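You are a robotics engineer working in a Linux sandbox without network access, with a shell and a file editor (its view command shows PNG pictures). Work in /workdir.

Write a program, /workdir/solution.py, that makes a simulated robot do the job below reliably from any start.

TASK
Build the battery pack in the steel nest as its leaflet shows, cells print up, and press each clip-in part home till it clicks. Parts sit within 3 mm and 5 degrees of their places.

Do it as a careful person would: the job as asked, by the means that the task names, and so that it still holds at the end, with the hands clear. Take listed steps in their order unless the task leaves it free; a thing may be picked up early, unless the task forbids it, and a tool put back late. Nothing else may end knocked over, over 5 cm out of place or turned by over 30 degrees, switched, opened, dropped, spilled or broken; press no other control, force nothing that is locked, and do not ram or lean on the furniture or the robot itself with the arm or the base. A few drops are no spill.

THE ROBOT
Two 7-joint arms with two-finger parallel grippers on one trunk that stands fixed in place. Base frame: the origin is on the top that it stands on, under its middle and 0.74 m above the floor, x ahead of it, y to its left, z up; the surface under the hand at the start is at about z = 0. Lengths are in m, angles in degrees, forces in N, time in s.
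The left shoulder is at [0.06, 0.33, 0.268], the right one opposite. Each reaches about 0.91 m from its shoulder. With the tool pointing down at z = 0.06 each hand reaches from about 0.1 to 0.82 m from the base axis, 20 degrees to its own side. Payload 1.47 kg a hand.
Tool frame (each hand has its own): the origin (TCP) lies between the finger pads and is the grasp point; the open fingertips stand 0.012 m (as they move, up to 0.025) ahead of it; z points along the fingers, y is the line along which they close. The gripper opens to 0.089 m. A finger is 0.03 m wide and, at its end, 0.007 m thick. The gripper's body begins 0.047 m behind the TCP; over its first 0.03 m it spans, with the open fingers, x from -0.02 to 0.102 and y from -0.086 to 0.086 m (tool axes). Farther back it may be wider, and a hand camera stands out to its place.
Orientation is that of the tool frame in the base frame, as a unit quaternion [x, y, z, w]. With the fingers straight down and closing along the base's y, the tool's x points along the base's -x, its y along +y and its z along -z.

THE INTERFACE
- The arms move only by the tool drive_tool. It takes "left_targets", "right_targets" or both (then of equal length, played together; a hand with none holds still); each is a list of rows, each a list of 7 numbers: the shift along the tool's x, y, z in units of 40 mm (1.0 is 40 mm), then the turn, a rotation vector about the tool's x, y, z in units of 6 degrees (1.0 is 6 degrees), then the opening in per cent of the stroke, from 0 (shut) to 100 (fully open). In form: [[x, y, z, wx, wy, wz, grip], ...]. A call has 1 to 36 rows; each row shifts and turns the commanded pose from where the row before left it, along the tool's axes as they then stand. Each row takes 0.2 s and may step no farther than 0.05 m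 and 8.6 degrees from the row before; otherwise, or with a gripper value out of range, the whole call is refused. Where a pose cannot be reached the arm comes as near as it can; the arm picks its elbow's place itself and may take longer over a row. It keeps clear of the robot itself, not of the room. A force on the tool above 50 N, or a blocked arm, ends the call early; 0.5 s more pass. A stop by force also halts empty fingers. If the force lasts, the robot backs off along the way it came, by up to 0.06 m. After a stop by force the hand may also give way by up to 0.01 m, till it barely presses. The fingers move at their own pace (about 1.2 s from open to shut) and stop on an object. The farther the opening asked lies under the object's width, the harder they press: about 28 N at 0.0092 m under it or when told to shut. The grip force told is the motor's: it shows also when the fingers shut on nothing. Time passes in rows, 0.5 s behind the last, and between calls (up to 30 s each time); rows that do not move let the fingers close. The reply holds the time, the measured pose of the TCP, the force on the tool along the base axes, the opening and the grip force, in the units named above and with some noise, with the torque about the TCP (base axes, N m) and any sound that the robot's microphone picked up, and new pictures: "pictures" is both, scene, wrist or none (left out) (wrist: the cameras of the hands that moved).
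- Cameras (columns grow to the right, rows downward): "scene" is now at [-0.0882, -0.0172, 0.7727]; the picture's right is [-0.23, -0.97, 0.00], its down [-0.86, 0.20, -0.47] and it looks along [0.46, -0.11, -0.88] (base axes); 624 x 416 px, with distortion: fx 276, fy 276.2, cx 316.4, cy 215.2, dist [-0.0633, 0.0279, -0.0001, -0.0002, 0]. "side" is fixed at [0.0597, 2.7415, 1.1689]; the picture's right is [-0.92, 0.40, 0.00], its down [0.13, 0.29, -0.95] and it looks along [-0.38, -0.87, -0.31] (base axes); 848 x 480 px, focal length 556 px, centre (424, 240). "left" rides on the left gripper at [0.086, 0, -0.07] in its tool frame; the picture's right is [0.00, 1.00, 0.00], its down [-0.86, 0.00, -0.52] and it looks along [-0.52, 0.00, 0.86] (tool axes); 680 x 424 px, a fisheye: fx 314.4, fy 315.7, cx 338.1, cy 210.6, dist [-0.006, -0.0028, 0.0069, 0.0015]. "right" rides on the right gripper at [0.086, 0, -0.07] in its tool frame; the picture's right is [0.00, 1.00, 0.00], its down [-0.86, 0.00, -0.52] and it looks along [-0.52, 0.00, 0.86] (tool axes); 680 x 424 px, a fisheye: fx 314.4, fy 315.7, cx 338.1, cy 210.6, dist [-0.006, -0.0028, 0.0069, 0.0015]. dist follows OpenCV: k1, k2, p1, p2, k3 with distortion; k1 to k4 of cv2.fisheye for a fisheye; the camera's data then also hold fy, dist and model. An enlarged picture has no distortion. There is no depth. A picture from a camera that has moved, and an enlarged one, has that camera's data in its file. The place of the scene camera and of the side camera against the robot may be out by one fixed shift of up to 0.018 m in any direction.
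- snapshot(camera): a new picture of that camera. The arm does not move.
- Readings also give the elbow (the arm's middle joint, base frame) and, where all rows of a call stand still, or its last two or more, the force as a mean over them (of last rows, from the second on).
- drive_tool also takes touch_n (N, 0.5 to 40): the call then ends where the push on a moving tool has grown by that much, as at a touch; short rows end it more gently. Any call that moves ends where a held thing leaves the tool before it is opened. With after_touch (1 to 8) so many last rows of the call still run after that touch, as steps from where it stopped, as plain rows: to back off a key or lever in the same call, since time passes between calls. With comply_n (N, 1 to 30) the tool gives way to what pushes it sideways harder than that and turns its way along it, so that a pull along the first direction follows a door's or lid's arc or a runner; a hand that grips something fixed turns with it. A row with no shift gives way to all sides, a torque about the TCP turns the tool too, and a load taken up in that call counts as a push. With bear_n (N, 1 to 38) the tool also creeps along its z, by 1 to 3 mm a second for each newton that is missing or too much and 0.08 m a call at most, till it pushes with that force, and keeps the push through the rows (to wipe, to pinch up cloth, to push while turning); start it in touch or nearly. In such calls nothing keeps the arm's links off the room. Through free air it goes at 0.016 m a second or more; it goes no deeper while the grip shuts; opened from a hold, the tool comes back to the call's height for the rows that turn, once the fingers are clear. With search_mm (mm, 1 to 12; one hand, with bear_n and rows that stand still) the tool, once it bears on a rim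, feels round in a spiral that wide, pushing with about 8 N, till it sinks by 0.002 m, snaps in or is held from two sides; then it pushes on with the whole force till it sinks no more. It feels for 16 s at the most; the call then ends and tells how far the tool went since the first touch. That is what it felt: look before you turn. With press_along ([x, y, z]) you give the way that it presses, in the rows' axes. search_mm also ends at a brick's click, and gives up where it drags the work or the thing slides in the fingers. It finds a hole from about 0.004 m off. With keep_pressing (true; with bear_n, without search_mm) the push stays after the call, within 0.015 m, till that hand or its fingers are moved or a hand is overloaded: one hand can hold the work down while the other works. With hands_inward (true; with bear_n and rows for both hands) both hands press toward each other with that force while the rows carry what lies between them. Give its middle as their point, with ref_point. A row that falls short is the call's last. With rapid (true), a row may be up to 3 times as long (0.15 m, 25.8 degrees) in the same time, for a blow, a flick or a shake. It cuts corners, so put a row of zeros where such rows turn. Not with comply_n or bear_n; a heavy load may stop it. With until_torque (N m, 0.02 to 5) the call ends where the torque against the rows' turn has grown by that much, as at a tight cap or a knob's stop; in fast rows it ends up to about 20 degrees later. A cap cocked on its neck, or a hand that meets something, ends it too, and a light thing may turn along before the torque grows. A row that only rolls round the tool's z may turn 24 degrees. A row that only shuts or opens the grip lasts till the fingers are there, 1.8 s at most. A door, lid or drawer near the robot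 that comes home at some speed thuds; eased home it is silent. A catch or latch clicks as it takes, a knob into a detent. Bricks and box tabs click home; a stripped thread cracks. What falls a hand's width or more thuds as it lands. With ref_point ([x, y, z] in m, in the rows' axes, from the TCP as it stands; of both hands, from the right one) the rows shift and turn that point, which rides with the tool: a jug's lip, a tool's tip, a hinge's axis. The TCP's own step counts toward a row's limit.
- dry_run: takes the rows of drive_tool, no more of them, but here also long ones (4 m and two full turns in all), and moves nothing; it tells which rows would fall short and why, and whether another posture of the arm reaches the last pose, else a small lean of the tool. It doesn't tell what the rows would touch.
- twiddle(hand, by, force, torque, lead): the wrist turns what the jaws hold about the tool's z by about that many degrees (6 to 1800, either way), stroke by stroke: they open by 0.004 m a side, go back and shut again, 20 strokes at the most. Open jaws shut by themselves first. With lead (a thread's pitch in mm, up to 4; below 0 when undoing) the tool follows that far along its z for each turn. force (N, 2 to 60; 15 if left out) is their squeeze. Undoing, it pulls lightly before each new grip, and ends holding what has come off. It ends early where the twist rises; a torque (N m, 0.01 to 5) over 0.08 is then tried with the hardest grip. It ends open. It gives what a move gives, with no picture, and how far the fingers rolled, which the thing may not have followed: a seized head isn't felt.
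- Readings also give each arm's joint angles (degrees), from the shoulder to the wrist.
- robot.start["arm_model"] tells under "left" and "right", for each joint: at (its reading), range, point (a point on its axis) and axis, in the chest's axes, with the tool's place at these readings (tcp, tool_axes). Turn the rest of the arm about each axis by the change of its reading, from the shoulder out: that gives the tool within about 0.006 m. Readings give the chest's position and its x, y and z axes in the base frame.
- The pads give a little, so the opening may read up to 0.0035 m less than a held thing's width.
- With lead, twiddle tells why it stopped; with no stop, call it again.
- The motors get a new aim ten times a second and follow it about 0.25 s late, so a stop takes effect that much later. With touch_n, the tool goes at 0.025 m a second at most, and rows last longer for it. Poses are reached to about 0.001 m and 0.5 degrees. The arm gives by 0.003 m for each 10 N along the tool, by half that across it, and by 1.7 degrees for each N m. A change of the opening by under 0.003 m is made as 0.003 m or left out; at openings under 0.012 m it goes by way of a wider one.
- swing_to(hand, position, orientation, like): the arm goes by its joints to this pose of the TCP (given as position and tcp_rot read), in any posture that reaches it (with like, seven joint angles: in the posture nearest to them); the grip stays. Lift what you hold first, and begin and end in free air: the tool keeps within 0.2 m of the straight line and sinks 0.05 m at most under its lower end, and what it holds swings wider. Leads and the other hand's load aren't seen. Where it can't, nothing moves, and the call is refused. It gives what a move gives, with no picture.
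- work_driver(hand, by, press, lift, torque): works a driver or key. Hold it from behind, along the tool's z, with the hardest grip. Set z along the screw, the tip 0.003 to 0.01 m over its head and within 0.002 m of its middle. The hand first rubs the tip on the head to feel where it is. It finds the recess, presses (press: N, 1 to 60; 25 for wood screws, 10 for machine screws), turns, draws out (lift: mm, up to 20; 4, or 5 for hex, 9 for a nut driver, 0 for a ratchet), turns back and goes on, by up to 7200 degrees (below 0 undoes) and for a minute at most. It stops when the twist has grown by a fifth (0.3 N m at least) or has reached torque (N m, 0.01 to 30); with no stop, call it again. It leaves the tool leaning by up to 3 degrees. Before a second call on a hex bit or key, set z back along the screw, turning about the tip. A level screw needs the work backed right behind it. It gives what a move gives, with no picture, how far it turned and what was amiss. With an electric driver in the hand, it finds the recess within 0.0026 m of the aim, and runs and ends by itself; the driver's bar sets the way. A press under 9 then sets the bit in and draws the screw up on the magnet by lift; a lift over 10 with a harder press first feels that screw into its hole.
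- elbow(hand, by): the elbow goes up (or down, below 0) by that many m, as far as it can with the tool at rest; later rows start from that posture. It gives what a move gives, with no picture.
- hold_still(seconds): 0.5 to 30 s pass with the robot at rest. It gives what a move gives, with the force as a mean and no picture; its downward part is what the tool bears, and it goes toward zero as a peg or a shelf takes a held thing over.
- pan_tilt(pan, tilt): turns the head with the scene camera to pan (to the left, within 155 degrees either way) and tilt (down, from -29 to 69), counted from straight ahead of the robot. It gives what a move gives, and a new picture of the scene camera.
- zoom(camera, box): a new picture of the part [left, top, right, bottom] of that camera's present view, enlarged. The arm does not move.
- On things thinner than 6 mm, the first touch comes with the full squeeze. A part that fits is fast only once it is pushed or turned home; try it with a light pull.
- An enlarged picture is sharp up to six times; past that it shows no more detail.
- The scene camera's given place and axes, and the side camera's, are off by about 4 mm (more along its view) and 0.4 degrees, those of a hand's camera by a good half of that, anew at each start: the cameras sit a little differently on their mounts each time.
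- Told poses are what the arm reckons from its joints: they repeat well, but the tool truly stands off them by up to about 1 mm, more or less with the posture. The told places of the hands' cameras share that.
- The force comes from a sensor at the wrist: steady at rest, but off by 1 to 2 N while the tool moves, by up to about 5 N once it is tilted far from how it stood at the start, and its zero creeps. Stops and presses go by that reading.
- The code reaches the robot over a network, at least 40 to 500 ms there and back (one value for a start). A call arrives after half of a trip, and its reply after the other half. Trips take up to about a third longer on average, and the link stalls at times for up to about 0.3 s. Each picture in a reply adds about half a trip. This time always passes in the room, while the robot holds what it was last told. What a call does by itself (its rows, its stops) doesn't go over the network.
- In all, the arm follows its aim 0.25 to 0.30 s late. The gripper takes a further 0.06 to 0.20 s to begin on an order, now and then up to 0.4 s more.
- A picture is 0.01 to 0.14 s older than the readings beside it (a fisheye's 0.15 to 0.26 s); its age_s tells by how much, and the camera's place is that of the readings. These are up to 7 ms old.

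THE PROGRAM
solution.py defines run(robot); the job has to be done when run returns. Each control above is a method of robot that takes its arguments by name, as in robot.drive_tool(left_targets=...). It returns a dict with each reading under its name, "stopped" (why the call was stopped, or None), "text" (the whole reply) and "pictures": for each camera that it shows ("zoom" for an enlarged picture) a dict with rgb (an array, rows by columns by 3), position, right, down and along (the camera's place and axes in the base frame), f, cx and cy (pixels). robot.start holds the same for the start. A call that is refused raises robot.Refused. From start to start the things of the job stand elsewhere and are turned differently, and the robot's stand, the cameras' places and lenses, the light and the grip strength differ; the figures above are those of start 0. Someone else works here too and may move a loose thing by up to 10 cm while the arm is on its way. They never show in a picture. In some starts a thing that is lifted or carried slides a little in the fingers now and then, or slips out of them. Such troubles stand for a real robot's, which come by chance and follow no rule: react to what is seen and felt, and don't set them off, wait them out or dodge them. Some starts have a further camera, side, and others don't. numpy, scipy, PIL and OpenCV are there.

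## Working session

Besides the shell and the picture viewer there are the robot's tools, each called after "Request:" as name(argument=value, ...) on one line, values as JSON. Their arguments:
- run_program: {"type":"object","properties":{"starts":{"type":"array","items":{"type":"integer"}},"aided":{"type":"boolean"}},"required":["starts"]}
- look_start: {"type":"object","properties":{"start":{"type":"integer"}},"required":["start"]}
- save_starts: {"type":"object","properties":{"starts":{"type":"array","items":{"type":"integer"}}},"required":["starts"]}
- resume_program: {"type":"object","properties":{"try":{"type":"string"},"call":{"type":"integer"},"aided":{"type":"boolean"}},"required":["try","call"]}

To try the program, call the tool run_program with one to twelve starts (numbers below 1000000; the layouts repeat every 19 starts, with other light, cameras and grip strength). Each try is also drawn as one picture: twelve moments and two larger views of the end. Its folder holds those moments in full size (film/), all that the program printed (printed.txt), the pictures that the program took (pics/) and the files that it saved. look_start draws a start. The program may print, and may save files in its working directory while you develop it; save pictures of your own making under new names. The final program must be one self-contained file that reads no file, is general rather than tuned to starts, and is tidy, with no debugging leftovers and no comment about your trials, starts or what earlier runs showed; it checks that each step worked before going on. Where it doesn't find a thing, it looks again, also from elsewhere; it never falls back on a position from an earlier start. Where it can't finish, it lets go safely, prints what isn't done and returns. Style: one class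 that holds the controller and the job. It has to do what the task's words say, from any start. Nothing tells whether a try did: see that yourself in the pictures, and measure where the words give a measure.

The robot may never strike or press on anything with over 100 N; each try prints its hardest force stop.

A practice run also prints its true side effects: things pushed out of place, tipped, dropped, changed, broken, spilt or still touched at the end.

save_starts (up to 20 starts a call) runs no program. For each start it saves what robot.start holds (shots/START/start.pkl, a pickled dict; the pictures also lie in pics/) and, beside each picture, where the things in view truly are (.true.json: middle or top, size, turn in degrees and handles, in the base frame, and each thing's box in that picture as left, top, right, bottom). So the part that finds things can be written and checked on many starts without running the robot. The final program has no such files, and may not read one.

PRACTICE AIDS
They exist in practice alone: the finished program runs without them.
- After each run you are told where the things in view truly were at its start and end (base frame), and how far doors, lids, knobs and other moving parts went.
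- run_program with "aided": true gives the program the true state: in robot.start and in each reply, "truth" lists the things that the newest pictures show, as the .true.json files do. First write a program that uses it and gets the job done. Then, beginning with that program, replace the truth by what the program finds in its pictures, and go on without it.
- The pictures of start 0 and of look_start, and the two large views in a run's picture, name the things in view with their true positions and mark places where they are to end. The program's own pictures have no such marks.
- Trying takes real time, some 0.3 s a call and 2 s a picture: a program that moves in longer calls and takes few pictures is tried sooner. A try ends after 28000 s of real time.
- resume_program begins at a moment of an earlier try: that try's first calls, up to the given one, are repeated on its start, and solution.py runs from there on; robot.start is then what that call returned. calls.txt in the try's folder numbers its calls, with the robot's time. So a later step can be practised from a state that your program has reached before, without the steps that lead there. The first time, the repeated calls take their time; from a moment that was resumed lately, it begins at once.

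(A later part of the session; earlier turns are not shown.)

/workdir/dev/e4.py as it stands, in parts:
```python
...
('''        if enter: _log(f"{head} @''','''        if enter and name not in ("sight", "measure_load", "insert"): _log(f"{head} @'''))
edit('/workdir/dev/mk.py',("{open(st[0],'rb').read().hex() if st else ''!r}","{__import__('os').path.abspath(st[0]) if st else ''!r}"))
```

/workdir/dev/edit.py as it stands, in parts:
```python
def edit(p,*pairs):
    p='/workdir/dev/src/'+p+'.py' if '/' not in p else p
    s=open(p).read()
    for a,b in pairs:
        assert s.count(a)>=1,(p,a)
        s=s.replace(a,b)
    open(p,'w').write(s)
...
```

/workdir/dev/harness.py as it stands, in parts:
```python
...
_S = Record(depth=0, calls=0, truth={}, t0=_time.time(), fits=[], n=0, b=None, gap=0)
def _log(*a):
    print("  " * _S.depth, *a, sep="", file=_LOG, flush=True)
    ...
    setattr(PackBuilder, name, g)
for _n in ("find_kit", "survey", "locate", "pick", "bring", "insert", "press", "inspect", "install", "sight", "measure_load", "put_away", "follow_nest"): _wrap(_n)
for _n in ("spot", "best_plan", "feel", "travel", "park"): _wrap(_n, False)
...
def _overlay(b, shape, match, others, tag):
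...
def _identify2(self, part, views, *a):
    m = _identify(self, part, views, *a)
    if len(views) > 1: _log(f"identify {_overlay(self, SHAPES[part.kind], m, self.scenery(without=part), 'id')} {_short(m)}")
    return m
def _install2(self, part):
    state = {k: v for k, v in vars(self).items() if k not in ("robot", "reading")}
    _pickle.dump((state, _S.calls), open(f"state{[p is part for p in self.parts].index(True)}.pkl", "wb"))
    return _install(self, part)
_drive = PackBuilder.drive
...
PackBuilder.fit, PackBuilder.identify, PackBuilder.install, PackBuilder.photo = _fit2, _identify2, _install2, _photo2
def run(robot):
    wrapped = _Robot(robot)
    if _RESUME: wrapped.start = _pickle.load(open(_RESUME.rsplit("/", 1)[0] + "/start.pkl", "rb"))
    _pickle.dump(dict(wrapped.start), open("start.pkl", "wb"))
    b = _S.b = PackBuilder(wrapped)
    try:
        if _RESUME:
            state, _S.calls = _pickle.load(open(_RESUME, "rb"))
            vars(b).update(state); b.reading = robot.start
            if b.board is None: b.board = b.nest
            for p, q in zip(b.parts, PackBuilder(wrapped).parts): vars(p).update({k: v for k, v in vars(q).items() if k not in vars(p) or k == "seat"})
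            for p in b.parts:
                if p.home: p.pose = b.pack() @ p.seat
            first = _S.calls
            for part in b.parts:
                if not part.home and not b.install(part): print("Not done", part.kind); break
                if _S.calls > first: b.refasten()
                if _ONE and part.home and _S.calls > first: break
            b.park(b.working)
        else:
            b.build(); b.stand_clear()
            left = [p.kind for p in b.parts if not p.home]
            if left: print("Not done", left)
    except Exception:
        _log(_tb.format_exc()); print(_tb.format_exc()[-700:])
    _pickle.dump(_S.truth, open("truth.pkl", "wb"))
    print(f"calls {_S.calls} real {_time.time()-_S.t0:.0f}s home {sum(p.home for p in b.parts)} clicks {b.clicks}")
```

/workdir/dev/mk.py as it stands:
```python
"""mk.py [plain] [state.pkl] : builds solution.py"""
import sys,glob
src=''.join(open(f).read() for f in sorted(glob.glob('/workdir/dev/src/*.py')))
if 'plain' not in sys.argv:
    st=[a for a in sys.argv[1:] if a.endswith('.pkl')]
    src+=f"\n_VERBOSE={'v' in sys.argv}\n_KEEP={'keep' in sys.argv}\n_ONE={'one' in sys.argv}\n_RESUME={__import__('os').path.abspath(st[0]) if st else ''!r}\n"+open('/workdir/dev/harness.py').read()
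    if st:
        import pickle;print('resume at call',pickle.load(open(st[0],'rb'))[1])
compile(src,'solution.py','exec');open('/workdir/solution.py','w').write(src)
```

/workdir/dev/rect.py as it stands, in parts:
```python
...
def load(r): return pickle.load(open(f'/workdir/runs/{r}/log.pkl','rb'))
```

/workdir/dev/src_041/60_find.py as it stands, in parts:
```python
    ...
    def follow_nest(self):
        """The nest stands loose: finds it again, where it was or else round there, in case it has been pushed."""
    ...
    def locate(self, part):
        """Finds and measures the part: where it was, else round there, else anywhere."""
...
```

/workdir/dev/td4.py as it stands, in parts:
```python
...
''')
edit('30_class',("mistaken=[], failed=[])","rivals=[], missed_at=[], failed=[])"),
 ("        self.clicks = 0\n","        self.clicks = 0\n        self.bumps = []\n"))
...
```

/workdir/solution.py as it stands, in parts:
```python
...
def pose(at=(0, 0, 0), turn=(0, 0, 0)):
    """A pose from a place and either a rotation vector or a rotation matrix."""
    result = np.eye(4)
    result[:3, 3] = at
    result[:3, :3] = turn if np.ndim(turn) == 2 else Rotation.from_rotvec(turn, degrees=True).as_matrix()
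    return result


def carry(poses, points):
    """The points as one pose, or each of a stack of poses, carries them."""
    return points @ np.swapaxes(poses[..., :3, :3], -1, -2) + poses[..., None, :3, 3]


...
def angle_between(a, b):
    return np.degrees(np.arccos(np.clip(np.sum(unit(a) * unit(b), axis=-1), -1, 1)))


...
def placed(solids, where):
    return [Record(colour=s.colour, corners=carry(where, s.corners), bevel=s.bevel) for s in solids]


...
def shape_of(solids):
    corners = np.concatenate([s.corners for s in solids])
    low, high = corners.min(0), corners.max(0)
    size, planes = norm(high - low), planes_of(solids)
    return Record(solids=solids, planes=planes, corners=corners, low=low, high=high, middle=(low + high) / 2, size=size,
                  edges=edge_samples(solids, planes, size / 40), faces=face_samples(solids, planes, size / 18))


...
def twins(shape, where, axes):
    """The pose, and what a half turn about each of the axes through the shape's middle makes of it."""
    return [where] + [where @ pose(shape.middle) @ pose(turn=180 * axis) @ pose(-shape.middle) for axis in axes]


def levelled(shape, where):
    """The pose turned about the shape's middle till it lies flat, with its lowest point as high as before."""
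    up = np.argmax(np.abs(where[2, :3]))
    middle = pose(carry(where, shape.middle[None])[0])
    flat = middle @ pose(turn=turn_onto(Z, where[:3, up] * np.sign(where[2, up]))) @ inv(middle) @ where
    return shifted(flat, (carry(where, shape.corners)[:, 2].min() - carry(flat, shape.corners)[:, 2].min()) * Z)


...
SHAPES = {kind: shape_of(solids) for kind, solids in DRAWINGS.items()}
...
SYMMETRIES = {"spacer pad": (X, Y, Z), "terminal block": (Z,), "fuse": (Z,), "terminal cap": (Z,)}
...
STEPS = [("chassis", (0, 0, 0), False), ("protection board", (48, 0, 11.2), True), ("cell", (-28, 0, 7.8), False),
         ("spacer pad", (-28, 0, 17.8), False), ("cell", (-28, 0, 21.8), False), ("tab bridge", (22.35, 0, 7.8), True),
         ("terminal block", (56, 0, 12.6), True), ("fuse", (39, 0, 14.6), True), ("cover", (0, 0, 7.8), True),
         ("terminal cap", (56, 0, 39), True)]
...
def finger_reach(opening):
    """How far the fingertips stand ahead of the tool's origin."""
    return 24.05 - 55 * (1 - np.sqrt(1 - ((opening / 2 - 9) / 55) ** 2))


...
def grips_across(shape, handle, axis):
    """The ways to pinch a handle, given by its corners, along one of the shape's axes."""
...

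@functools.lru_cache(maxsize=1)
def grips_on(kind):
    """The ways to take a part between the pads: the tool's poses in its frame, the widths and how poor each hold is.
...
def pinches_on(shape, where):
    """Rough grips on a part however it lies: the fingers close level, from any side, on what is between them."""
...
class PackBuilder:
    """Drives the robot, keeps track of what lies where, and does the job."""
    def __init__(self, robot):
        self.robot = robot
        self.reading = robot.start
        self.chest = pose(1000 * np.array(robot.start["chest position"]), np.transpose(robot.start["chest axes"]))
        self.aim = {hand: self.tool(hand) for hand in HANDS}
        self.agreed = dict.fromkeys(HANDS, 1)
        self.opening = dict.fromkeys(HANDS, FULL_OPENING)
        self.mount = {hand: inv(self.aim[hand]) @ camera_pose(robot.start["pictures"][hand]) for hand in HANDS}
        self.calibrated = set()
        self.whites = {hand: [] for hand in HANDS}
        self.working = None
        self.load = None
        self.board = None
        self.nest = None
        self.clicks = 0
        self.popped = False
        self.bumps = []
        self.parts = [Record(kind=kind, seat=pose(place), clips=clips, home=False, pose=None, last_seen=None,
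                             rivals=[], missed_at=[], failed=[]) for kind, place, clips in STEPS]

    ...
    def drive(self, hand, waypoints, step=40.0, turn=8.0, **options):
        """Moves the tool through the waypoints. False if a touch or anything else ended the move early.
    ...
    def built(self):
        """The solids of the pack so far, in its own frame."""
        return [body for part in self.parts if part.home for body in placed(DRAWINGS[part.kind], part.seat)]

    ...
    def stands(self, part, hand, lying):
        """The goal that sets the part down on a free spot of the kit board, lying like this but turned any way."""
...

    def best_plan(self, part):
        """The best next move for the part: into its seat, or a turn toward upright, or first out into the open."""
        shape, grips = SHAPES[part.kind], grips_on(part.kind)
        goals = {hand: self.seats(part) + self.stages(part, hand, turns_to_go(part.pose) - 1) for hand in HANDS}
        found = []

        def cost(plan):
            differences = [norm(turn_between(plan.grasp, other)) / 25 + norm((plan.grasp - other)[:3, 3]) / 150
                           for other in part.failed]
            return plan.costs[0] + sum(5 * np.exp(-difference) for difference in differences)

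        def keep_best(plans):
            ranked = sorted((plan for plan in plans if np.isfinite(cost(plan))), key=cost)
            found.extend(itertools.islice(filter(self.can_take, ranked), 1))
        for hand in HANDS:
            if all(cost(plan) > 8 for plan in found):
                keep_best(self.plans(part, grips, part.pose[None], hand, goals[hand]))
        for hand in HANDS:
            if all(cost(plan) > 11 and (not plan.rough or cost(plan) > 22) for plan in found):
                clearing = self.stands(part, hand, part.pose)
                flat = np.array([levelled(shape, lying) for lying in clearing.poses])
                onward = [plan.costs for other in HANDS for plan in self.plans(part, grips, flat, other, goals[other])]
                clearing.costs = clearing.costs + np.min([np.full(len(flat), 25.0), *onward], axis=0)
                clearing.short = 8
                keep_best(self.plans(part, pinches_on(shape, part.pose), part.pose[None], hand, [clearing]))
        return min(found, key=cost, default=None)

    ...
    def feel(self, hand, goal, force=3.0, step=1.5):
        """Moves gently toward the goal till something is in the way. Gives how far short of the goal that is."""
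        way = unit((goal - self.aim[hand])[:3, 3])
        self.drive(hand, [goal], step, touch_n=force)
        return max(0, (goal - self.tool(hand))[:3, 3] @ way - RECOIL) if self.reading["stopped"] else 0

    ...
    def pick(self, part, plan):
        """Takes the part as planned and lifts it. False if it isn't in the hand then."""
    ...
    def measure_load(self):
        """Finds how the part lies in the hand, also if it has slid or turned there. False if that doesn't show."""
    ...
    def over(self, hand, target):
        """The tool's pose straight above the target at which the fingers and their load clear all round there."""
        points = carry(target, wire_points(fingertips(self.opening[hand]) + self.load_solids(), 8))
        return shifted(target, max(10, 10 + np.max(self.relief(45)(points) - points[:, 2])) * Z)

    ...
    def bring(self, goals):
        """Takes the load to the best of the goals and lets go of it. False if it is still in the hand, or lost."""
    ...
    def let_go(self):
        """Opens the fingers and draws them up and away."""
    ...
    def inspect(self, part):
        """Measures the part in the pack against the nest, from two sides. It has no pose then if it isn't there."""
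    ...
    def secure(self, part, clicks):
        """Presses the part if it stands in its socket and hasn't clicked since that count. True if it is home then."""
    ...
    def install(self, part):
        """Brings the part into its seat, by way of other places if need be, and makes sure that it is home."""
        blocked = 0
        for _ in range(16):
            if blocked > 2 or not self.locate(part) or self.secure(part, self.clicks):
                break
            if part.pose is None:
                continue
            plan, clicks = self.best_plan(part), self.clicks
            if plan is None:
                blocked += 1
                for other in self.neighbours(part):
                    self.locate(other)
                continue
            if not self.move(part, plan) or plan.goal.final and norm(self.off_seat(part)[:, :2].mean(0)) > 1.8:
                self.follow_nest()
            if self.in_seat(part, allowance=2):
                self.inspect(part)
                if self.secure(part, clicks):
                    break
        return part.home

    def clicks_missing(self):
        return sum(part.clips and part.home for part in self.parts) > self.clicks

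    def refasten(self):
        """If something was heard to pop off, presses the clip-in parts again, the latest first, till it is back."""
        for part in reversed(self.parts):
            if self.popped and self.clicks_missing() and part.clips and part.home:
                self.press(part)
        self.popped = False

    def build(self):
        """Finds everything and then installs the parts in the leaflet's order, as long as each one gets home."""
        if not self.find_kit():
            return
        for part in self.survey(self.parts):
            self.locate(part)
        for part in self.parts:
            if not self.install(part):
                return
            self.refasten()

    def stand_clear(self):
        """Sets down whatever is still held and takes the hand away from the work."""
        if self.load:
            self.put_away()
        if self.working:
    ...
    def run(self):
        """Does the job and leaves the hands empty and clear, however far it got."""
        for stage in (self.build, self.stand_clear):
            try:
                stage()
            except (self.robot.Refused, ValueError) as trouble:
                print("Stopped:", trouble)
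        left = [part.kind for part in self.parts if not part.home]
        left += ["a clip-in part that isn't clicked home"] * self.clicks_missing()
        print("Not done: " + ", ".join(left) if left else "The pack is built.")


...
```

```bash
cd /workdir/dev; cat edit.py; grep -n "SHAPES\[\|DRAWINGS\[\|RESTING\[\|grips_on" src/* | grep -v '"nest"\|"kit' | cut -c1-190
```

```text
def edit(p,*pairs):
    p='/workdir/dev/src/'+p+'.py' if '/' not in p else p
    s=open(p).read()
    for a,b in pairs:
        assert s.count(a)>=1,(p,a)
        s=s.replace(a,b)
    open(p,'w').write(s)
def between(p,a,b,new):
    p='/workdir/dev/src/'+p+'.py' if '/' not in p else p
    s=open(p).read();i=s.index(a);j=s.index(b,i+1) if b else len(s)
    open(p,'w').write(s[:i]+new+s[j:])
src/10_shapes.py:219:FUSE_HOLDER = shape_of(placed(DRAWINGS["fuse holder"], inv(FUSE_IN_HOLDER)))
src/10_shapes.py:224:    return twins(SHAPES[kind], where, SYMMETRIES.get(kind, ()))
src/15_grips.py:67:def grips_on(kind):
src/15_grips.py:73:    shape = SHAPES[kind]
src/40_arm.py:244:                solids += placed(DRAWINGS[part.kind], part.pose)
src/60_find.py:5:        shape, others = SHAPES[part.kind], self.scenery(without=part)
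src/60_find.py:8:        for start in self.search(shape, views, centre, span, RESTING[part.kind], ground, shape.size / 22)[1]:
src/60_find.py:33:        shape, found = SHAPES[part.kind], []
src/60_find.py:34:        ground, turns = self.relief(0, without=part, columns=True), RESTING[part.kind]
src/60_find.py:58:        in_vain, alike_there = (sum(norm((place - other)[:2]) < 0.4 * SHAPES[part.kind].size for other in others)
src/60_find.py:68:        shape, ranked, tried = SHAPES[part.kind], [], []
src/60_find.py:87:        return carry(part.pose, SHAPES[part.kind].middle[None])[0]
src/60_find.py:136:        easiest_first = sorted(parts, key=lambda part: {"black": 1, "white": 2}.get(DRAWINGS[part.kind][0].colour, 0))
src/60_find.py:141:        shape, views, facing = SHAPES[part.kind], [], None
src/60_find.py:160:        shape = SHAPES[part.kind]
src/70_plan.py:9:        return [body for part in self.parts if part.home for body in placed(DRAWINGS[part.kind], part.seat)]
src/70_plan.py:24:        shape = SHAPES[part.kind]
src/70_plan.py:50:        return [self.stands(part, hand, lying) for lying in RESTING[part.kind][::40]
src/70_plan.py:137:        shape, grips = SHAPES[part.kind], grips_on(part.kind)
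src/80_handle.py:39:        hand, shape, grasp = plan.hand, SHAPES[part.kind], plan.grasp
src/80_handle.py:79:        load, shape = self.load, SHAPES[self.load.part.kind]
src/80_handle.py:107:        return placed(DRAWINGS[self.load.part.kind], self.load.pose) if self.load else []
src/80_handle.py:196:            slid = apart(SHAPES[part.kind], before, self.load.pose)
src/80_handle.py:241:        shape = SHAPES[part.kind]
src/90_job.py:5:        shape, seat = SHAPES[part.kind], self.pack() @ part.seat
src/90_job.py:16:            sideways *= 1 - 0.03 * SHAPES[part.kind].corners[:, 2]
src/90_job.py:21:        shape, seat, views = SHAPES[part.kind], self.pack() @ part.seat, []
src/90_job.py:54:                < 60 + (SHAPES[other.kind].size + SHAPES[part.kind].size) / 2]
```

```bash
cd /workdir/dev; cat > ed4.py <<'E'
from edit import *
import glob,re
for f in glob.glob('src/[4-9]*.py'):
    s=open(f).read()
    s=s.replace('SHAPES[self.load.part.kind]','self.load.part.shape').replace('DRAWINGS[self.load.part.kind]','self.load.part.shape.solids')
    s=s.replace('SHAPES[part.kind]','part.shape').replace('SHAPES[other.kind]','other.shape').replace('DRAWINGS[part.kind]','part.shape.solids')
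    open(f,'w').write(s)
edit('10_shapes',('''    return twins(SHAPES[kind], where, SYMMETRIES.get(kind, ()))
''','''    return twins(SHAPES[kind], where, SYMMETRIES.get(kind, ()))


def new_part(kind, place, clips):
    """The record of a part that is still to be found and installed."""
    return Record(kind=kind, shape=SHAPES[kind], seat=pose(place), clips=clips, home=False, pose=None, last_seen=None,
                  rivals=[], missed_at=[], failed=[])
'''))
edit('30_class',('''[Record(kind=kind, seat=pose(place), clips=clips, home=False, pose=None, last_seen=None,
                             rivals=[], missed_at=[], failed=[]) for kind, place, clips in STEPS]''','[new_part(*step) for step in STEPS]'))
edit('15_grips',('''@functools.lru_cache(maxsize=1)
def grips_on(kind):''','def grips_on(part):'),
('''    shape = SHAPES[kind]
    rows = [row for axis in range(3) for row in grips_across(shape, shape.corners, axis)]
    if kind == "protection board":''','''    shape = part.shape
    rows = [row for axis in range(3) for row in grips_across(shape, SHAPES[part.kind].corners, axis)]
    if part.kind == "protection board":'''))
edit('70_plan',('def best_plan(self, part):','def best_plan(self, part, grips):'),
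('''        shape, grips = part.shape, grips_on(part.kind)
''',''),('np.array([levelled(shape, lying) for lying in clearing.poses])','np.array([levelled(part.shape, lying) for lying in clearing.poses])'),
('pinches_on(shape, part.pose), part.pose[None]','pinches_on(part.shape, part.pose), part.pose[None]'))
edit('90_job',('        blocked = 0\n','        blocked, grips = 0, grips_on(part)\n'),
('self.best_plan(part), self.clicks','self.best_plan(part, grips), self.clicks'),
('''                if self.secure(part, clicks):
                    break
        return part.home
''','''                if self.secure(part, clicks):
                    break
            if plan.goal.final and self.parts[0].home and self.locate(part):
                blocked += not self.reseat_pack()
        return part.home

    def reseat_pack(self):
        """Sets the pack so far back into the nest if it has been pushed out. True if it is seen in its seat then.

        For this it counts as one part, taken by its chassis, together with a part that rides on it.
        """
        self.follow_nest()
        parts, pack = self.parts, new_part(*STEPS[0])
        pack.shape = shape_of(self.built())
        self.parts = [pack] + [part for part in parts if not part.home]
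        self.inspect(pack)
        if not self.secure(pack, self.clicks) and self.locate(pack):
            places = [(part, part.seat if part.home else inv(pack.pose) @ part.pose)
                      for part in parts if part.pose is not None]
            aboard = [(part, place) for part, place in places if norm((place - part.seat)[:3, 3]) < 12]
            pack.shape = shape_of([body for part, place in aboard for body in placed(part.shape.solids, place)])
            for part, _ in aboard:
                part.pose = None
            self.install(pack)
            for part, place in aboard:
                part.pose = (self.pack() if pack.pose is None else pack.pose) @ place
        self.parts = parts
        return pack.home
'''),
('''                return
            self.refasten()
''','''                return
            self.refasten()
        self.parts[0].home = self.reseat_pack()
'''),
('''        left += ["a clip-in part that isn't clicked home"] * self.clicks_missing()
''','''        if self.clicks_missing():
            left.append("a clip-in part that isn't clicked home")
'''))
edit('/workdir/dev/harness.py',('_overlay(self, SHAPES[part.kind], m','_overlay(self, part.shape, m'),
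('"put_away", "follow_nest")','"put_away", "follow_nest", "reseat_pack")'),
('''    _pickle.dump((state, _S.calls), open(f"state{[p is part for p in self.parts].index(True)}.pkl", "wb"))
''','''    if len(self.parts) == 10 and part.shape is SHAPES[part.kind]:
        _pickle.dump((state, _S.calls), open(f"state{[p is part for p in self.parts].index(True)}.pkl", "wb"))
'''),
('or k == "seat"})','or k in ("seat", "shape")})'),
('''def run(robot):
    wrapped''','''_move = PackBuilder.move
def _displace(b, part, how):
    _log(f"=== DISPLACE {how} with {part.kind if part else None}")
    parts, pack = b.parts, new_part(*STEPS[0])
    pack.shape = shape_of(b.built() + (placed(part.shape.solids, inv(b.pack()) @ part.pose) if part else []))
    b.parts = [pack] + [p for p in parts if not p.home and p is not part]
    pack.pose = b.pack()
    plan = b.best_plan(pack, grips_on(pack))
    if plan is not None and b.pick(pack, plan):
        b.measure_load()
        if how == "far":
            b.bring([b.stands(pack, plan.hand, pack.pose)])
        else:
            target = b.pack() @ pose((how[0], how[1], 0), how[2] * Z) @ inv(b.load.pose)
            b.drive(plan.hand, [b.over(plan.hand, target)], 10); b.feel(plan.hand, target); b.let_go()
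    b.parts = parts
    _log("=== DISPLACED")
def _move2(self, part, plan):
    r = _move(self, part, plan)
    k = [p is part for p in self.parts].index(True)
    if r and plan.goal.final and len(self.parts) == 10 and k in _S.shoves:
        _displace(self, part, _S.shoves.pop(k))
    return r
PackBuilder.move = _move2
def run(robot):
    _S.shoves = {}
    if _SHOVE:
        rng = np.random.default_rng(int(robot.start["pictures"]["scene"]["rgb"].sum()))
        hows = [(4, 0, 0), (-4.5, 0, 0), (0, 4, 0), (1, -5, 0), (0, 0, 5), (12, 6, -8), "far"]
        _S.shoves = {int(k): hows[rng.integers(len(hows))] for k in (rng.integers(1, 6), rng.integers(6, 10))}
        print(_S.shoves)
    wrapped'''))
edit('/workdir/dev/mk.py',("\\n_KEEP=","\\n_SHOVE={'shove' in sys.argv}\\n_KEEP="))
E
python ed4.py; python mk.py plain; awk 'length>120{print FILENAME": "FNR": "length}' src/*; python -m pyflakes ../solution.py 2>&1 | head; grep -n "easiest_first" src/60_find.py; grep -n "functools" src/*
```

```text
python3.13: No module named pyflakes
136:        easiest_first = sorted(parts, key=lambda part: {"black": 1, "white": 2}.get(part.shape.solids[0].colour, 0))
137:        return [part for part in easiest_first if not self.spot(part, views, places)]
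src/00_geometry.py:10:import functools
src/15_grips.py:24:@functools.cache
```

```bash
cd /workdir/dev; python - <<'E'
from edit import *
edit('90_job',('''            if plan.goal.final and self.parts[0].home and self.locate(part):
''','''            if plan.goal.final and self.parts[0].home:
                self.locate(part)
'''))
E
python mk.py shove; cat u1.py | head -30; cat > u3.py <<'E'
import time,pickle,re,numpy as np
src=open('/workdir/solution.py').read().split('# ======================= development harness')[0]
exec(src)
class R:
    start=pickle.load(open('/workdir/runs/037_start112/start.pkl','rb'))
    Refused=Exception
    def dry_run(self,**k): return {'text':''}
    def drive_tool(self,**k): return b.reading
b=PackBuilder(R())
state,_=pickle.load(open('/workdir/runs/037_start112/state9.pkl','rb'))
parts=b.parts; vars(b).update(state)
for p,q in zip(b.parts,parts): p.shape=q.shape
b.reading={**b.reading,'text':''}
allp=b.parts
for n in (2,5,7,8,9,10):
    for k,p in enumerate(allp): p.home=k<n
    b.parts=allp
    t=time.time()
    pack=new_part(*STEPS[0]);pack.shape=shape_of(b.built());pack.pose=b.pack()@pose((4,0,4),(0,-1.7,0))
    b.parts=[pack]
    g=grips_on(pack);t1=time.time()
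    plan=b.best_plan(pack,g)
    print(n,len(g.tools),'%.1f %.1f'%(t1-t,time.time()-t1),plan.hand,plan.rough,plan.goal.final,'%.1f'%plan.costs[0],plan.width,angle_between(plan.grasp[:3,2],-Z).round(),carry(plan.grip,np.array([[0,0,finger_reach(plan.width)]]))[0].round(1))
E
python u3.py
```

```text
import sys,json,glob,pickle,cv2,numpy as np
exec(''.join(open(f).read() for f in sorted(glob.glob('/workdir/dev/src/*.py'))))
np.set_printoptions(precision=1,suppress=True,linewidth=200)
def rv(T): return f"{T[:3,3]}r{Rotation.from_matrix(T[:3,:3]).as_rotvec(degrees=True)}"
def builder():
    return PackBuilder(Record(start=pickle.load(open('/workdir/runs/037_start120/start.pkl','rb'))))
def load_view(b,run,n):
    d=glob.glob(f'/workdir/runs/{run}*')[0]
    j=json.load(open(f'{d}/pics/{n:03d}_zoom.json')); rgb=cv2.imread(f'{d}/pics/{n:03d}_zoom.png')[...,::-1].copy()
    cam=camera_pose(j)
    return Record(hand='right',tool=cam@inv(b.mount['right']),camera=cam,rgb=rgb,cache={},f=j['f'],centre=np.array([j['cx'],j['cy']])-.5,screens=HAND_BODY[:1])
if __name__=='__main__':
    b=builder(); V={n:load_view(b,'041_start133',n) for n in (712,732,737,741,745,749,753,757)}
    b.board=b.nest=pose((270,-80,8),-90*Z)
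    for p in b.parts[:7]: p.home=True; p.pose=b.pack()@p.seat
    pack=shape_of(b.built())
    for ns in ((732,737,741),(745,749)):
        m=b.fit(SHAPES['nest'],b.nest,[V[n] for n in ns],placed(b.built(),b.pack()),6,FIXED,(4,4,4,.4,.4,.4))
        print(ns,'nest',round(m.edges,2))
        k=b.fit(pack,b.pack(),m.views,[],8,(5,5,5,4,4,4),FIXED); print(' pack',round(k.edges,2),rv(inv(b.pack())@k.pose))
        f=b.fit(SHAPES['fuse'],k.pose@b.parts[7].seat@pose(4*Z),m.views,placed(b.built(),k.pose),3,(2,2,3,4,4,4),FIXED)
        print(' fuse',round(f.edges,2),'in pack',rv(inv(k.pose@b.parts[7].seat)@f.pose),'vs nest',rv(inv(b.pack()@b.parts[7].seat)@f.pose))
2 23270 1.1 0.3 right False True 0.5 53.9 2.0 [0.  0.  1.8]
5 23204 0.9 0.3 right False True 0.5 53.9 2.0 [0.  0.  1.8]
7 22784 0.9 0.3 right False True 0.5 53.9 2.0 [0.  0.  1.8]
8 22784 0.9 0.3 right False True 0.5 53.9 2.0 [0.  0.  1.8]
9 22784 0.9 0.3 right False True 0.5 53.9 2.0 [0.  0.  1.8]
10 22495 0.9 0.3 right False True 0.5 53.9 2.0 [0.  0.  1.8]
```

Request:
run_program(starts=[100,101,102,103,104,105,106,107], aided=true)

```text
start 100: the program ran to its end; ended at 1822 s after 1123 calls; force stops 1, the hardest at 65 N; side effects: none; picture: runs/042_start100/film.png
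truly, at the start (base frame, m): pack chassis middle [0.207, -0.088, 0.023], turned 46.0 degrees; pack cell middle [0.171, -0.458, 0.011], turned -168.0 degrees; spacer pad middle [0.404, -0.217, 0.01], turned 93.0 degrees; pack cell middle [0.299, -0.441, 0.013], turned -90.0 degrees; protection board middle [0.447, -0.44, 0.021], turned -90.0 degrees; tab bridge middle [0.073, -0.489, 0.005], turned 173.0 degrees; terminal block middle [0.371, -0.565, 0.012], turned -90.0 degrees; fuse middle [0.304, -0.547, 0.011], turned -96.0 degrees; pack cover middle [0.385, -0.071, 0.023], turned -23.0 degrees; terminal cap middle [0.496, -0.526, 0.01], turned 152.0 degrees; new anvil middle [0.365, 0.05, 0.019], turned -90.0 degrees; work t-shirt middle [0.134, -0.744, 0.046], its own corners (two of the hem, then the upper outer ends) [[0.092, -0.841, 0.002], [0.11, -0.81, 0.002], [0.174, -0.841, 0.031], [0.16, -0.839, 0.004]], the middle of its top edge [0.156, -0.685, 0.079], 12% lying open; anvil holder middle [0.365, 0.05, 0.005], turned -90.0 degrees; stop bar middle [0.293, 0.2, 0.096], turned -90.0 degrees; upper die shoe middle [0.287, 0.2, 0.073], turned -90.0 degrees; knurled nut middle [0.242, 0.2, 0.055], turned -90.0 degrees
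truly, at the end (base frame, m): pack chassis middle [0.271, -0.28, 0.038], turned -90.0 degrees; pack cell middle [0.27, -0.255, 0.051], turned -90.0 degrees; spacer pad middle [0.27, -0.252, 0.043], turned 90.0 degrees; pack cell middle [0.271, -0.255, 0.036], turned -90.0 degrees; protection board middle [0.271, -0.328, 0.039], turned -90.0 degrees; tab bridge middle [0.271, -0.302, 0.043], turned -91.0 degrees; terminal block middle [0.271, -0.336, 0.053], turned -90.0 degrees; fuse middle [0.271, -0.319, 0.047], turned -89.0 degrees; pack cover middle [0.271, -0.28, 0.046], turned -90.0 degrees; terminal cap middle [0.271, -0.336, 0.068], turned 90.0 degrees; work t-shirt middle [0.134, -0.744, 0.046], its own corners (two of the hem, then the upper outer ends) [[0.092, -0.841, 0.002], [0.11, -0.81, 0.002], [0.174, -0.841, 0.031], [0.16, -0.839, 0.004]], the middle of its top edge [0.156, -0.685, 0.079], 12% lying open; folded work t-shirt middle [0.124, -1.029, 0.029], turned -89.0 degrees; folded work t-shirt middle [0.141, -1.024, 0.009], turned -91.0 degrees
{5: (0, 4, 0), 8: (-4.5, 0, 0)}
calls 1123 real 2416s home 10 clicks 6

start 101: the program ran to its end; ended at 6171 s after 3743 calls; force stops 0; side effects: none; picture: runs/042_start101/film.png
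truly, at the start (base frame, m): pack chassis middle [0.164, 0.087, 0.023], turned 77.0 degrees; pack cell middle [0.165, -0.26, 0.013], turned -15.0 degrees; spacer pad middle [0.38, -0.221, 0.01], turned 89.0 degrees; pack cell middle [0.296, -0.426, 0.01], turned -170.0 degrees; protection board middle [0.397, -0.29, 0.021], turned -90.0 degrees; tab bridge middle [0.14, -0.392, 0.013], turned 168.0 degrees; terminal block middle [0.38, -0.421, 0.011], turned -90.0 degrees; fuse middle [0.278, -0.371, 0.011], turned -142.0 degrees; pack cover middle [0.332, -0.017, 0.023], turned -91.0 degrees; terminal cap middle [0.427, -0.417, 0.011], turned -40.0 degrees; pack leaflet middle [0.582, -0.202, 0.133], turned -87.0 degrees; pack kit board middle [0.285, -0.13, 0.008], turned -90.0 degrees; work t-shirt middle [0.084, -0.594, 0.046], its own corners (two of the hem, then the upper outer ends) [[0.042, -0.691, 0.002], [0.06, -0.66, 0.002], [0.124, -0.691, 0.031], [0.11, -0.689, 0.004]], the middle of its top edge [0.106, -0.535, 0.079], 12% lying open; assembly nest middle [0.22, -0.13, 0.018], turned -90.0 degrees; folded work t-shirt middle [0.074, -0.879, 0.029], turned -89.0 degrees; folded work t-shirt middle [0.091, -0.874, 0.009], turned -91.0 degrees
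truly, at the end (base frame, m): pack chassis middle [0.221, -0.13, 0.038], turned -90.0 degrees; pack cell middle [0.222, -0.105, 0.051], turned -90.0 degrees; spacer pad middle [0.221, -0.102, 0.043], turned 90.0 degrees; pack cell middle [0.222, -0.106, 0.036], turned -90.0 degrees; protection board middle [0.221, -0.178, 0.039], turned -90.0 degrees; terminal block middle [0.221, -0.186, 0.053], turned 90.0 degrees; fuse middle [0.221, -0.169, 0.047], turned 90.0 degrees; pack cover middle [0.221, -0.13, 0.046], turned -90.0 degrees; terminal cap middle [0.221, -0.186, 0.068], turned -90.0 degrees; work t-shirt middle [0.087, -0.588, 0.04], its own corners (two of the hem, then the upper outer ends) [[0.042, -0.691, 0.002], [0.06, -0.66, 0.002], [0.132, -0.689, 0.038], [0.11, -0.69, 0.003]], the middle of its top edge [0.117, -0.51, 0.048], 14% lying open; folded work t-shirt middle [0.074, -0.879, 0.029], turned -89.0 degrees; folded work t-shirt middle [0.091, -0.874, 0.009], turned -91.0 degrees; burnt anvil middle [0.335, 0.47, 0.014], turned -90.0 degrees; stop bar middle [0.243, 0.35, 0.096], turned -90.0 degrees; upper die shoe middle [0.237, 0.35, 0.073], turned -90.0 degrees
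{2: (1, -5, 0), 8: (1, -5, 0)}
calls 3739 real 8151s home 10 clicks 6

start 102: the program ran to its end; ended at 2216 s after 1347 calls; force stops 0; side effects: none; picture: runs/042_start102/film.png
truly, at the start (base frame, m): pack chassis middle [0.2, 0.113, 0.023], turned -112.0 degrees; pack cell middle [0.136, -0.211, 0.005], turned 169.0 degrees; spacer pad middle [0.365, -0.196, 0.016], turned -53.0 degrees; pack cell middle [0.299, -0.241, 0.013], turned -90.0 degrees; protection board middle [0.447, -0.24, 0.021], turned -90.0 degrees; tab bridge middle [0.195, -0.313, 0.013], turned 178.0 degrees; terminal block middle [0.462, -0.367, 0.012], turned -90.0 degrees; fuse middle [0.319, -0.336, 0.011], turned 68.0 degrees; pack cover middle [0.45, 0.033, 0.023], turned -72.0 degrees; terminal cap middle [0.494, -0.319, 0.01], turned -152.0 degrees; pack kit board middle [0.335, -0.08, 0.008], turned -90.0 degrees; assembly nest middle [0.27, -0.08, 0.018], turned -90.0 degrees; new anvil middle [0.365, 0.25, 0.019], turned -90.0 degrees; anvil holder middle [0.365, 0.25, 0.005], turned -90.0 degrees; pack leaflet middle [0.645, -0.127, 0.133], turned -87.0 degrees; stop bar middle [0.293, 0.4, 0.096], turned -90.0 degrees
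truly, at the end (base frame, m): pack chassis middle [0.271, -0.079, 0.038], turned -90.0 degrees; pack cell middle [0.271, -0.054, 0.051], turned -90.0 degrees; spacer pad middle [0.27, -0.05, 0.043], turned -90.0 degrees; pack cell middle [0.271, -0.054, 0.036], turned -90.0 degrees; protection board middle [0.271, -0.127, 0.039], turned -90.0 degrees; tab bridge middle [0.271, -0.101, 0.043], turned -90.0 degrees; terminal block middle [0.271, -0.135, 0.053], turned -90.0 degrees; fuse middle [0.271, -0.118, 0.047], turned 90.0 degrees; pack cover middle [0.271, -0.079, 0.046], turned -90.0 degrees; terminal cap middle [0.271, -0.135, 0.068], turned 90.0 degrees; folded work t-shirt middle [0.124, -0.829, 0.029], turned -89.0 degrees; work t-shirt middle [0.134, -0.544, 0.046], its own corners (two of the hem, then the upper outer ends) [[0.092, -0.641, 0.002], [0.11, -0.61, 0.002], [0.174, -0.641, 0.031], [0.16, -0.639, 0.004]], the middle of its top edge [0.156, -0.485, 0.079], 12% lying open; folded work t-shirt middle [0.141, -0.824, 0.009], turned -91.0 degrees; stop bar middle [0.293, 0.4, 0.096], turned -90.0 degrees; upper die shoe middle [0.287, 0.4, 0.073], turned -90.0 degrees; knurled nut middle [0.242, 0.4, 0.055], turned -90.0 degrees
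{5: 'far', 9: (12, 6, -8)}
calls 1347 real 3005s home 10 clicks 6

start 103: the program ran to its end; ended at 1974 s after 1128 calls; force stops 0; side effects: none; picture: runs/042_start103/film.png
truly, at the start (base frame, m): pack chassis middle [0.279, 0.216, 0.022], turned 118.0 degrees; pack cell middle [0.02, -0.196, 0.005], turned -86.0 degrees; spacer pad middle [0.403, -0.12, 0.01], turned 152.0 degrees; pack cell middle [0.299, -0.241, 0.013], turned -90.0 degrees; protection board middle [0.447, -0.24, 0.021], turned -90.0 degrees; tab bridge middle [0.094, -0.121, 0.005], turned 172.0 degrees; terminal block middle [0.331, -0.349, 0.014], turned -134.0 degrees; fuse middle [0.385, -0.359, 0.011], turned -105.0 degrees; pack cover middle [0.419, 0.088, 0.023], turned -114.0 degrees; terminal cap middle [0.427, -0.308, 0.014], turned -54.0 degrees; pack kit board middle [0.335, -0.08, 0.008], turned -90.0 degrees; new anvil middle [0.365, 0.25, 0.019], turned -90.0 degrees; anvil holder middle [0.365, 0.25, 0.005], turned -90.0 degrees; pack leaflet middle [0.618, -0.178, 0.133], turned -88.0 degrees; assembly nest middle [0.27, -0.08, 0.018], turned -90.0 degrees; die leaflet middle [0.604, 0.4, 0.133], turned -90.0 degrees
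truly, at the end (base frame, m): pack chassis middle [0.272, -0.08, 0.038], turned -90.0 degrees; spacer pad middle [0.272, -0.052, 0.043], turned 90.0 degrees; pack cell middle [0.272, -0.055, 0.051], turned -90.0 degrees; protection board middle [0.272, -0.128, 0.039], turned -90.0 degrees; terminal block middle [0.272, -0.136, 0.053], turned -90.0 degrees; fuse middle [0.272, -0.119, 0.047], turned 89.0 degrees; pack cover middle [0.272, -0.08, 0.046], turned -90.0 degrees; terminal cap middle [0.272, -0.136, 0.068], turned -90.0 degrees; folded work t-shirt middle [0.124, -0.829, 0.029], turned -89.0 degrees; work t-shirt middle [0.134, -0.544, 0.046], its own corners (two of the hem, then the upper outer ends) [[0.092, -0.641, 0.002], [0.11, -0.61, 0.002], [0.174, -0.641, 0.031], [0.16, -0.639, 0.004]], the middle of its top edge [0.156, -0.485, 0.079], 12% lying open; folded work t-shirt middle [0.141, -0.824, 0.009], turned -91.0 degrees; stop bar middle [0.293, 0.4, 0.096], turned -90.0 degrees; upper die shoe middle [0.287, 0.4, 0.073], turned -90.0 degrees; knurled nut middle [0.242, 0.4, 0.055], turned -90.0 degrees; burnt anvil middle [0.385, 0.52, 0.014], turned -90.0 degrees; keeper plate middle [0.259, 0.4, 0.044], turned -90.0 degrees
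{3: (0, 4, 0), 6: (-4.5, 0, 0)}
calls 1128 real 2622s home 10 clicks 6

start 104: the program ran to its end; ended at 1995 s after 1190 calls; force stops 0; side effects: none; picture: runs/042_start104/film.png
truly, at the start (base frame, m): pack chassis middle [0.26, -0.136, 0.023], turned -74.0 degrees; pack cell middle [0.046, -0.575, 0.005], turned -12.0 degrees; spacer pad middle [0.362, -0.578, 0.016], turned 1.0 degrees; pack cell middle [0.299, -0.541, 0.013], turned -90.0 degrees; protection board middle [0.447, -0.54, 0.021], turned -90.0 degrees; tab bridge middle [0.031, -0.445, 0.005], turned -16.0 degrees; terminal block middle [0.394, -0.674, 0.006], turned 171.0 degrees; fuse middle [0.338, -0.651, 0.011], turned 6.0 degrees; pack cover middle [0.443, -0.365, 0.023], turned -120.0 degrees; terminal cap middle [0.473, -0.691, 0.006], turned -84.0 degrees; stop bar middle [0.293, 0.1, 0.096], turned -90.0 degrees; work t-shirt middle [0.134, -0.844, 0.046], its own corners (two of the hem, then the upper outer ends) [[0.092, -0.941, 0.002], [0.11, -0.91, 0.002], [0.173, -0.941, 0.031], [0.16, -0.939, 0.004]], the middle of its top edge [0.156, -0.785, 0.079], 12% lying open; upper die shoe middle [0.287, 0.1, 0.073], turned -90.0 degrees; new anvil middle [0.365, -0.05, 0.019], turned -90.0 degrees; anvil holder middle [0.365, -0.05, 0.005], turned -90.0 degrees; knurled nut middle [0.242, 0.1, 0.055], turned -90.0 degrees
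truly, at the end (base frame, m): pack chassis middle [0.271, -0.381, 0.038], turned -90.0 degrees; pack cell middle [0.27, -0.355, 0.051], turned -90.0 degrees; spacer pad middle [0.27, -0.352, 0.043], turned 90.0 degrees; pack cell middle [0.27, -0.355, 0.036], turned -90.0 degrees; protection board middle [0.271, -0.429, 0.039], turned -90.0 degrees; tab bridge middle [0.271, -0.403, 0.043], turned -90.0 degrees; terminal block middle [0.271, -0.437, 0.053], turned -90.0 degrees; fuse middle [0.271, -0.42, 0.047], turned 90.0 degrees; pack cover middle [0.271, -0.381, 0.046], turned -90.0 degrees; terminal cap middle [0.271, -0.437, 0.068], turned 89.0 degrees; work t-shirt middle [0.134, -0.844, 0.046], its own corners (two of the hem, then the upper outer ends) [[0.092, -0.941, 0.002], [0.11, -0.91, 0.002], [0.173, -0.941, 0.031], [0.16, -0.939, 0.004]], the middle of its top edge [0.156, -0.785, 0.079], 12% lying open
{3: (0, 0, 5), 9: (0, 4, 0)}
calls 1190 real 2704s home 10 clicks 6

start 105: the program ran to its end; ended at 2040 s after 1257 calls; force stops 0; side effects: none; picture: runs/042_start105/film.png
truly, at the start (base frame, m): pack chassis middle [0.384, 0.18, 0.023], turned -170.0 degrees; pack cell middle [0.048, -0.168, 0.005], turned 33.0 degrees; spacer pad middle [0.46, -0.107, 0.01], turned 63.0 degrees; pack cell middle [0.299, -0.241, 0.013], turned -90.0 degrees; protection board middle [0.447, -0.24, 0.021], turned -90.0 degrees; tab bridge middle [0.168, -0.186, 0.005], turned -85.0 degrees; terminal block middle [0.422, -0.369, 0.01], turned -90.0 degrees; fuse middle [0.173, -0.068, 0.003], turned 167.0 degrees; pack cover middle [0.415, 0.031, 0.023], turned -55.0 degrees; terminal cap middle [0.484, -0.309, 0.014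], turned -173.0 degrees; pack leaflet middle [0.645, -0.049, 0.133], turned -94.0 degrees; work t-shirt middle [0.134, -0.544, 0.046], its own corners (two of the hem, then the upper outer ends) [[0.092, -0.641, 0.002], [0.11, -0.61, 0.002], [0.173, -0.641, 0.031], [0.16, -0.639, 0.004]], the middle of its top edge [0.156, -0.485, 0.079], 12% lying open; pack kit board middle [0.335, -0.08, 0.008], turned -90.0 degrees; assembly nest middle [0.27, -0.08, 0.018], turned -90.0 degrees; new anvil middle [0.365, 0.25, 0.019], turned -90.0 degrees; folded work t-shirt middle [0.124, -0.829, 0.029], turned -89.0 degrees
truly, at the end (base frame, m): pack chassis middle [0.271, -0.079, 0.038], turned -90.0 degrees; pack cell middle [0.271, -0.054, 0.051], turned -90.0 degrees; spacer pad middle [0.271, -0.052, 0.043], turned 90.0 degrees; pack cell middle [0.271, -0.054, 0.036], turned -90.0 degrees; protection board middle [0.271, -0.127, 0.039], turned -90.0 degrees; tab bridge middle [0.271, -0.101, 0.043], turned -90.0 degrees; terminal block middle [0.271, -0.135, 0.053], turned 90.0 degrees; fuse middle [0.271, -0.118, 0.047], turned 89.0 degrees; pack cover middle [0.271, -0.079, 0.046], turned -90.0 degrees; terminal cap middle [0.271, -0.135, 0.068], turned -90.0 degrees; folded work t-shirt middle [0.124, -0.829, 0.029], turned -89.0 degrees; work t-shirt middle [0.134, -0.544, 0.046], its own corners (two of the hem, then the upper outer ends) [[0.092, -0.641, 0.002], [0.11, -0.61, 0.002], [0.173, -0.641, 0.03], [0.16, -0.639, 0.004]], the middle of its top edge [0.156, -0.485, 0.079], 12% lying open; folded work t-shirt middle [0.141, -0.824, 0.009], turned -91.0 degrees; stop bar middle [0.293, 0.4, 0.096], turned -90.0 degrees; upper die shoe middle [0.287,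 0.4, 0.073], turned -90.0 degrees; knurled nut middle [0.242, 0.4, 0.055], turned -90.0 degrees
{2: (1, -5, 0), 6: (-4.5, 0, 0)}
calls 1257 real 2796s home 10 clicks 6

start 106: the program ran to its end; ended at 2819 s after 1792 calls; force stops 0; side effects: none; picture: runs/042_start106/film.png
truly, at the start (base frame, m): pack chassis middle [0.175, 0.036, 0.022], turned 12.0 degrees; pack cell middle [0.213, -0.339, 0.013], turned 85.0 degrees; spacer pad middle [0.416, -0.087, 0.01], turned -168.0 degrees; pack cell middle [0.301, -0.276, 0.013], turned 40.0 degrees; protection board middle [0.447, -0.29, 0.021], turned -90.0 degrees; tab bridge middle [0.129, -0.225, 0.005], turned 174.0 degrees; terminal block middle [0.367, -0.38, 0.025], turned -90.0 degrees; fuse middle [0.493, -0.391, 0.007], turned -25.0 degrees; pack cover middle [0.369, 0.094, 0.023], turned 83.0 degrees; terminal cap middle [0.457, -0.416, 0.011], turned 34.0 degrees; pack leaflet middle [0.657, -0.123, 0.133], turned -86.0 degrees; pack kit board middle [0.335, -0.13, 0.008], turned -90.0 degrees; assembly nest middle [0.27, -0.13, 0.018], turned -90.0 degrees; new anvil middle [0.365, 0.2, 0.019], turned -90.0 degrees; anvil holder middle [0.365, 0.2, 0.005], turned -90.0 degrees; work t-shirt middle [0.134, -0.594, 0.046], its own corners (two of the hem, then the upper outer ends) [[0.092, -0.691, 0.002], [0.11, -0.66, 0.002], [0.174, -0.691, 0.031], [0.16, -0.689, 0.004]], the middle of its top edge [0.156, -0.535, 0.079], 12% lying open
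truly, at the end (base frame, m): pack chassis middle [0.271, -0.13, 0.038], turned -90.0 degrees; pack cell middle [0.27, -0.105, 0.036], turned -90.0 degrees; spacer pad middle [0.271, -0.102, 0.043], turned -90.0 degrees; pack cell middle [0.271, -0.105, 0.051], turned -90.0 degrees; protection board middle [0.271, -0.178, 0.039], turned -90.0 degrees; terminal block middle [0.271, -0.186, 0.053], turned -90.0 degrees; fuse middle [0.271, -0.169, 0.047], turned 91.0 degrees; pack cover middle [0.271, -0.13, 0.046], turned -90.0 degrees; terminal cap middle [0.271, -0.186, 0.068], turned -90.0 degrees; work t-shirt middle [0.134, -0.594, 0.046], its own corners (two of the hem, then the upper outer ends) [[0.092, -0.691, 0.002], [0.11, -0.66, 0.002], [0.174, -0.691, 0.031], [0.16, -0.689, 0.004]], the middle of its top edge [0.156, -0.535, 0.079], 12% lying open; folded work t-shirt middle [0.124, -0.879, 0.029], turned -89.0 degrees; folded work t-shirt middle [0.141, -0.874, 0.009], turned -91.0 degrees
{2: 'far', 8: (0, 4, 0)}
calls 1790 real 3704s home 10 clicks 6

start 107: the program ran to its end; ended at 3248 s after 1885 calls; force stops 0; side effects: none; picture: runs/042_start107/film.png
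truly, at the start (base frame, m): pack chassis middle [0.233, 0.085, 0.023], turned -4.0 degrees; pack cell middle [0.149, -0.25, 0.009], turned 138.0 degrees; spacer pad middle [0.457, -0.054, 0.01], turned -7.0 degrees; pack cell middle [0.299, -0.241, 0.013], turned -90.0 degrees; protection board middle [0.447, -0.24, 0.021], turned -90.0 degrees; tab bridge middle [0.172, -0.368, 0.009], turned -109.0 degrees; terminal block middle [0.304, -0.368, 0.011], turned -90.0 degrees; fuse middle [0.383, -0.352, 0.011], turned -30.0 degrees; pack cover middle [0.413, 0.105, 0.023], turned -13.0 degrees; terminal cap middle [0.496, -0.357, 0.01], turned -134.0 degrees; pack leaflet middle [0.658, -0.152, 0.133], turned -87.0 degrees; pack kit board middle [0.335, -0.08, 0.008], turned -90.0 degrees; new anvil middle [0.365, 0.25, 0.019], turned -90.0 degrees; assembly nest middle [0.27, -0.08, 0.018], turned -90.0 degrees; anvil holder middle [0.365, 0.25, 0.005], turned -90.0 degrees; stop bar middle [0.293, 0.4, 0.096], turned -90.0 degrees
truly, at the end (base frame, m): pack chassis middle [0.271, -0.079, 0.038], turned 90.0 degrees; pack cell middle [0.271, -0.104, 0.051], turned 90.0 degrees; spacer pad middle [0.271, -0.107, 0.043], turned 90.0 degrees; pack cell middle [0.271, -0.104, 0.036], turned 90.0 degrees; protection board middle [0.271, -0.031, 0.039], turned 90.0 degrees; tab bridge middle [0.271, -0.057, 0.043], turned 91.0 degrees; terminal block middle [0.271, -0.023, 0.053], turned -90.0 degrees; fuse middle [0.271, -0.04, 0.047], turned -90.0 degrees; pack cover middle [0.271, -0.079, 0.046], turned 90.0 degrees; terminal cap middle [0.27, -0.135, 0.066], turned -89.0 degrees; folded work t-shirt middle [0.124, -0.829, 0.029], turned -89.0 degrees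; work t-shirt middle [0.134, -0.544, 0.046], its own corners (two of the hem, then the upper outer ends) [[0.092, -0.641, 0.002], [0.11, -0.61, 0.002], [0.173, -0.641, 0.031], [0.16, -0.639, 0.004]], the middle of its top edge [0.156, -0.485, 0.079], 12% lying open; folded work t-shirt middle [0.141, -0.824, 0.009], turned -91.0 degrees; stop bar middle [0.293, 0.4, 0.096], turned -90.0 degrees; upper die shoe middle [0.287, 0.4, 0.073], turned -90.0 degrees; knurled nut middle [0.242, 0.4, 0.055], turned -90.0 degrees
{5: (-4.5, 0, 0), 9: (12, 6, -8)}
calls 1885 real 4157s home 10 clicks 5
```

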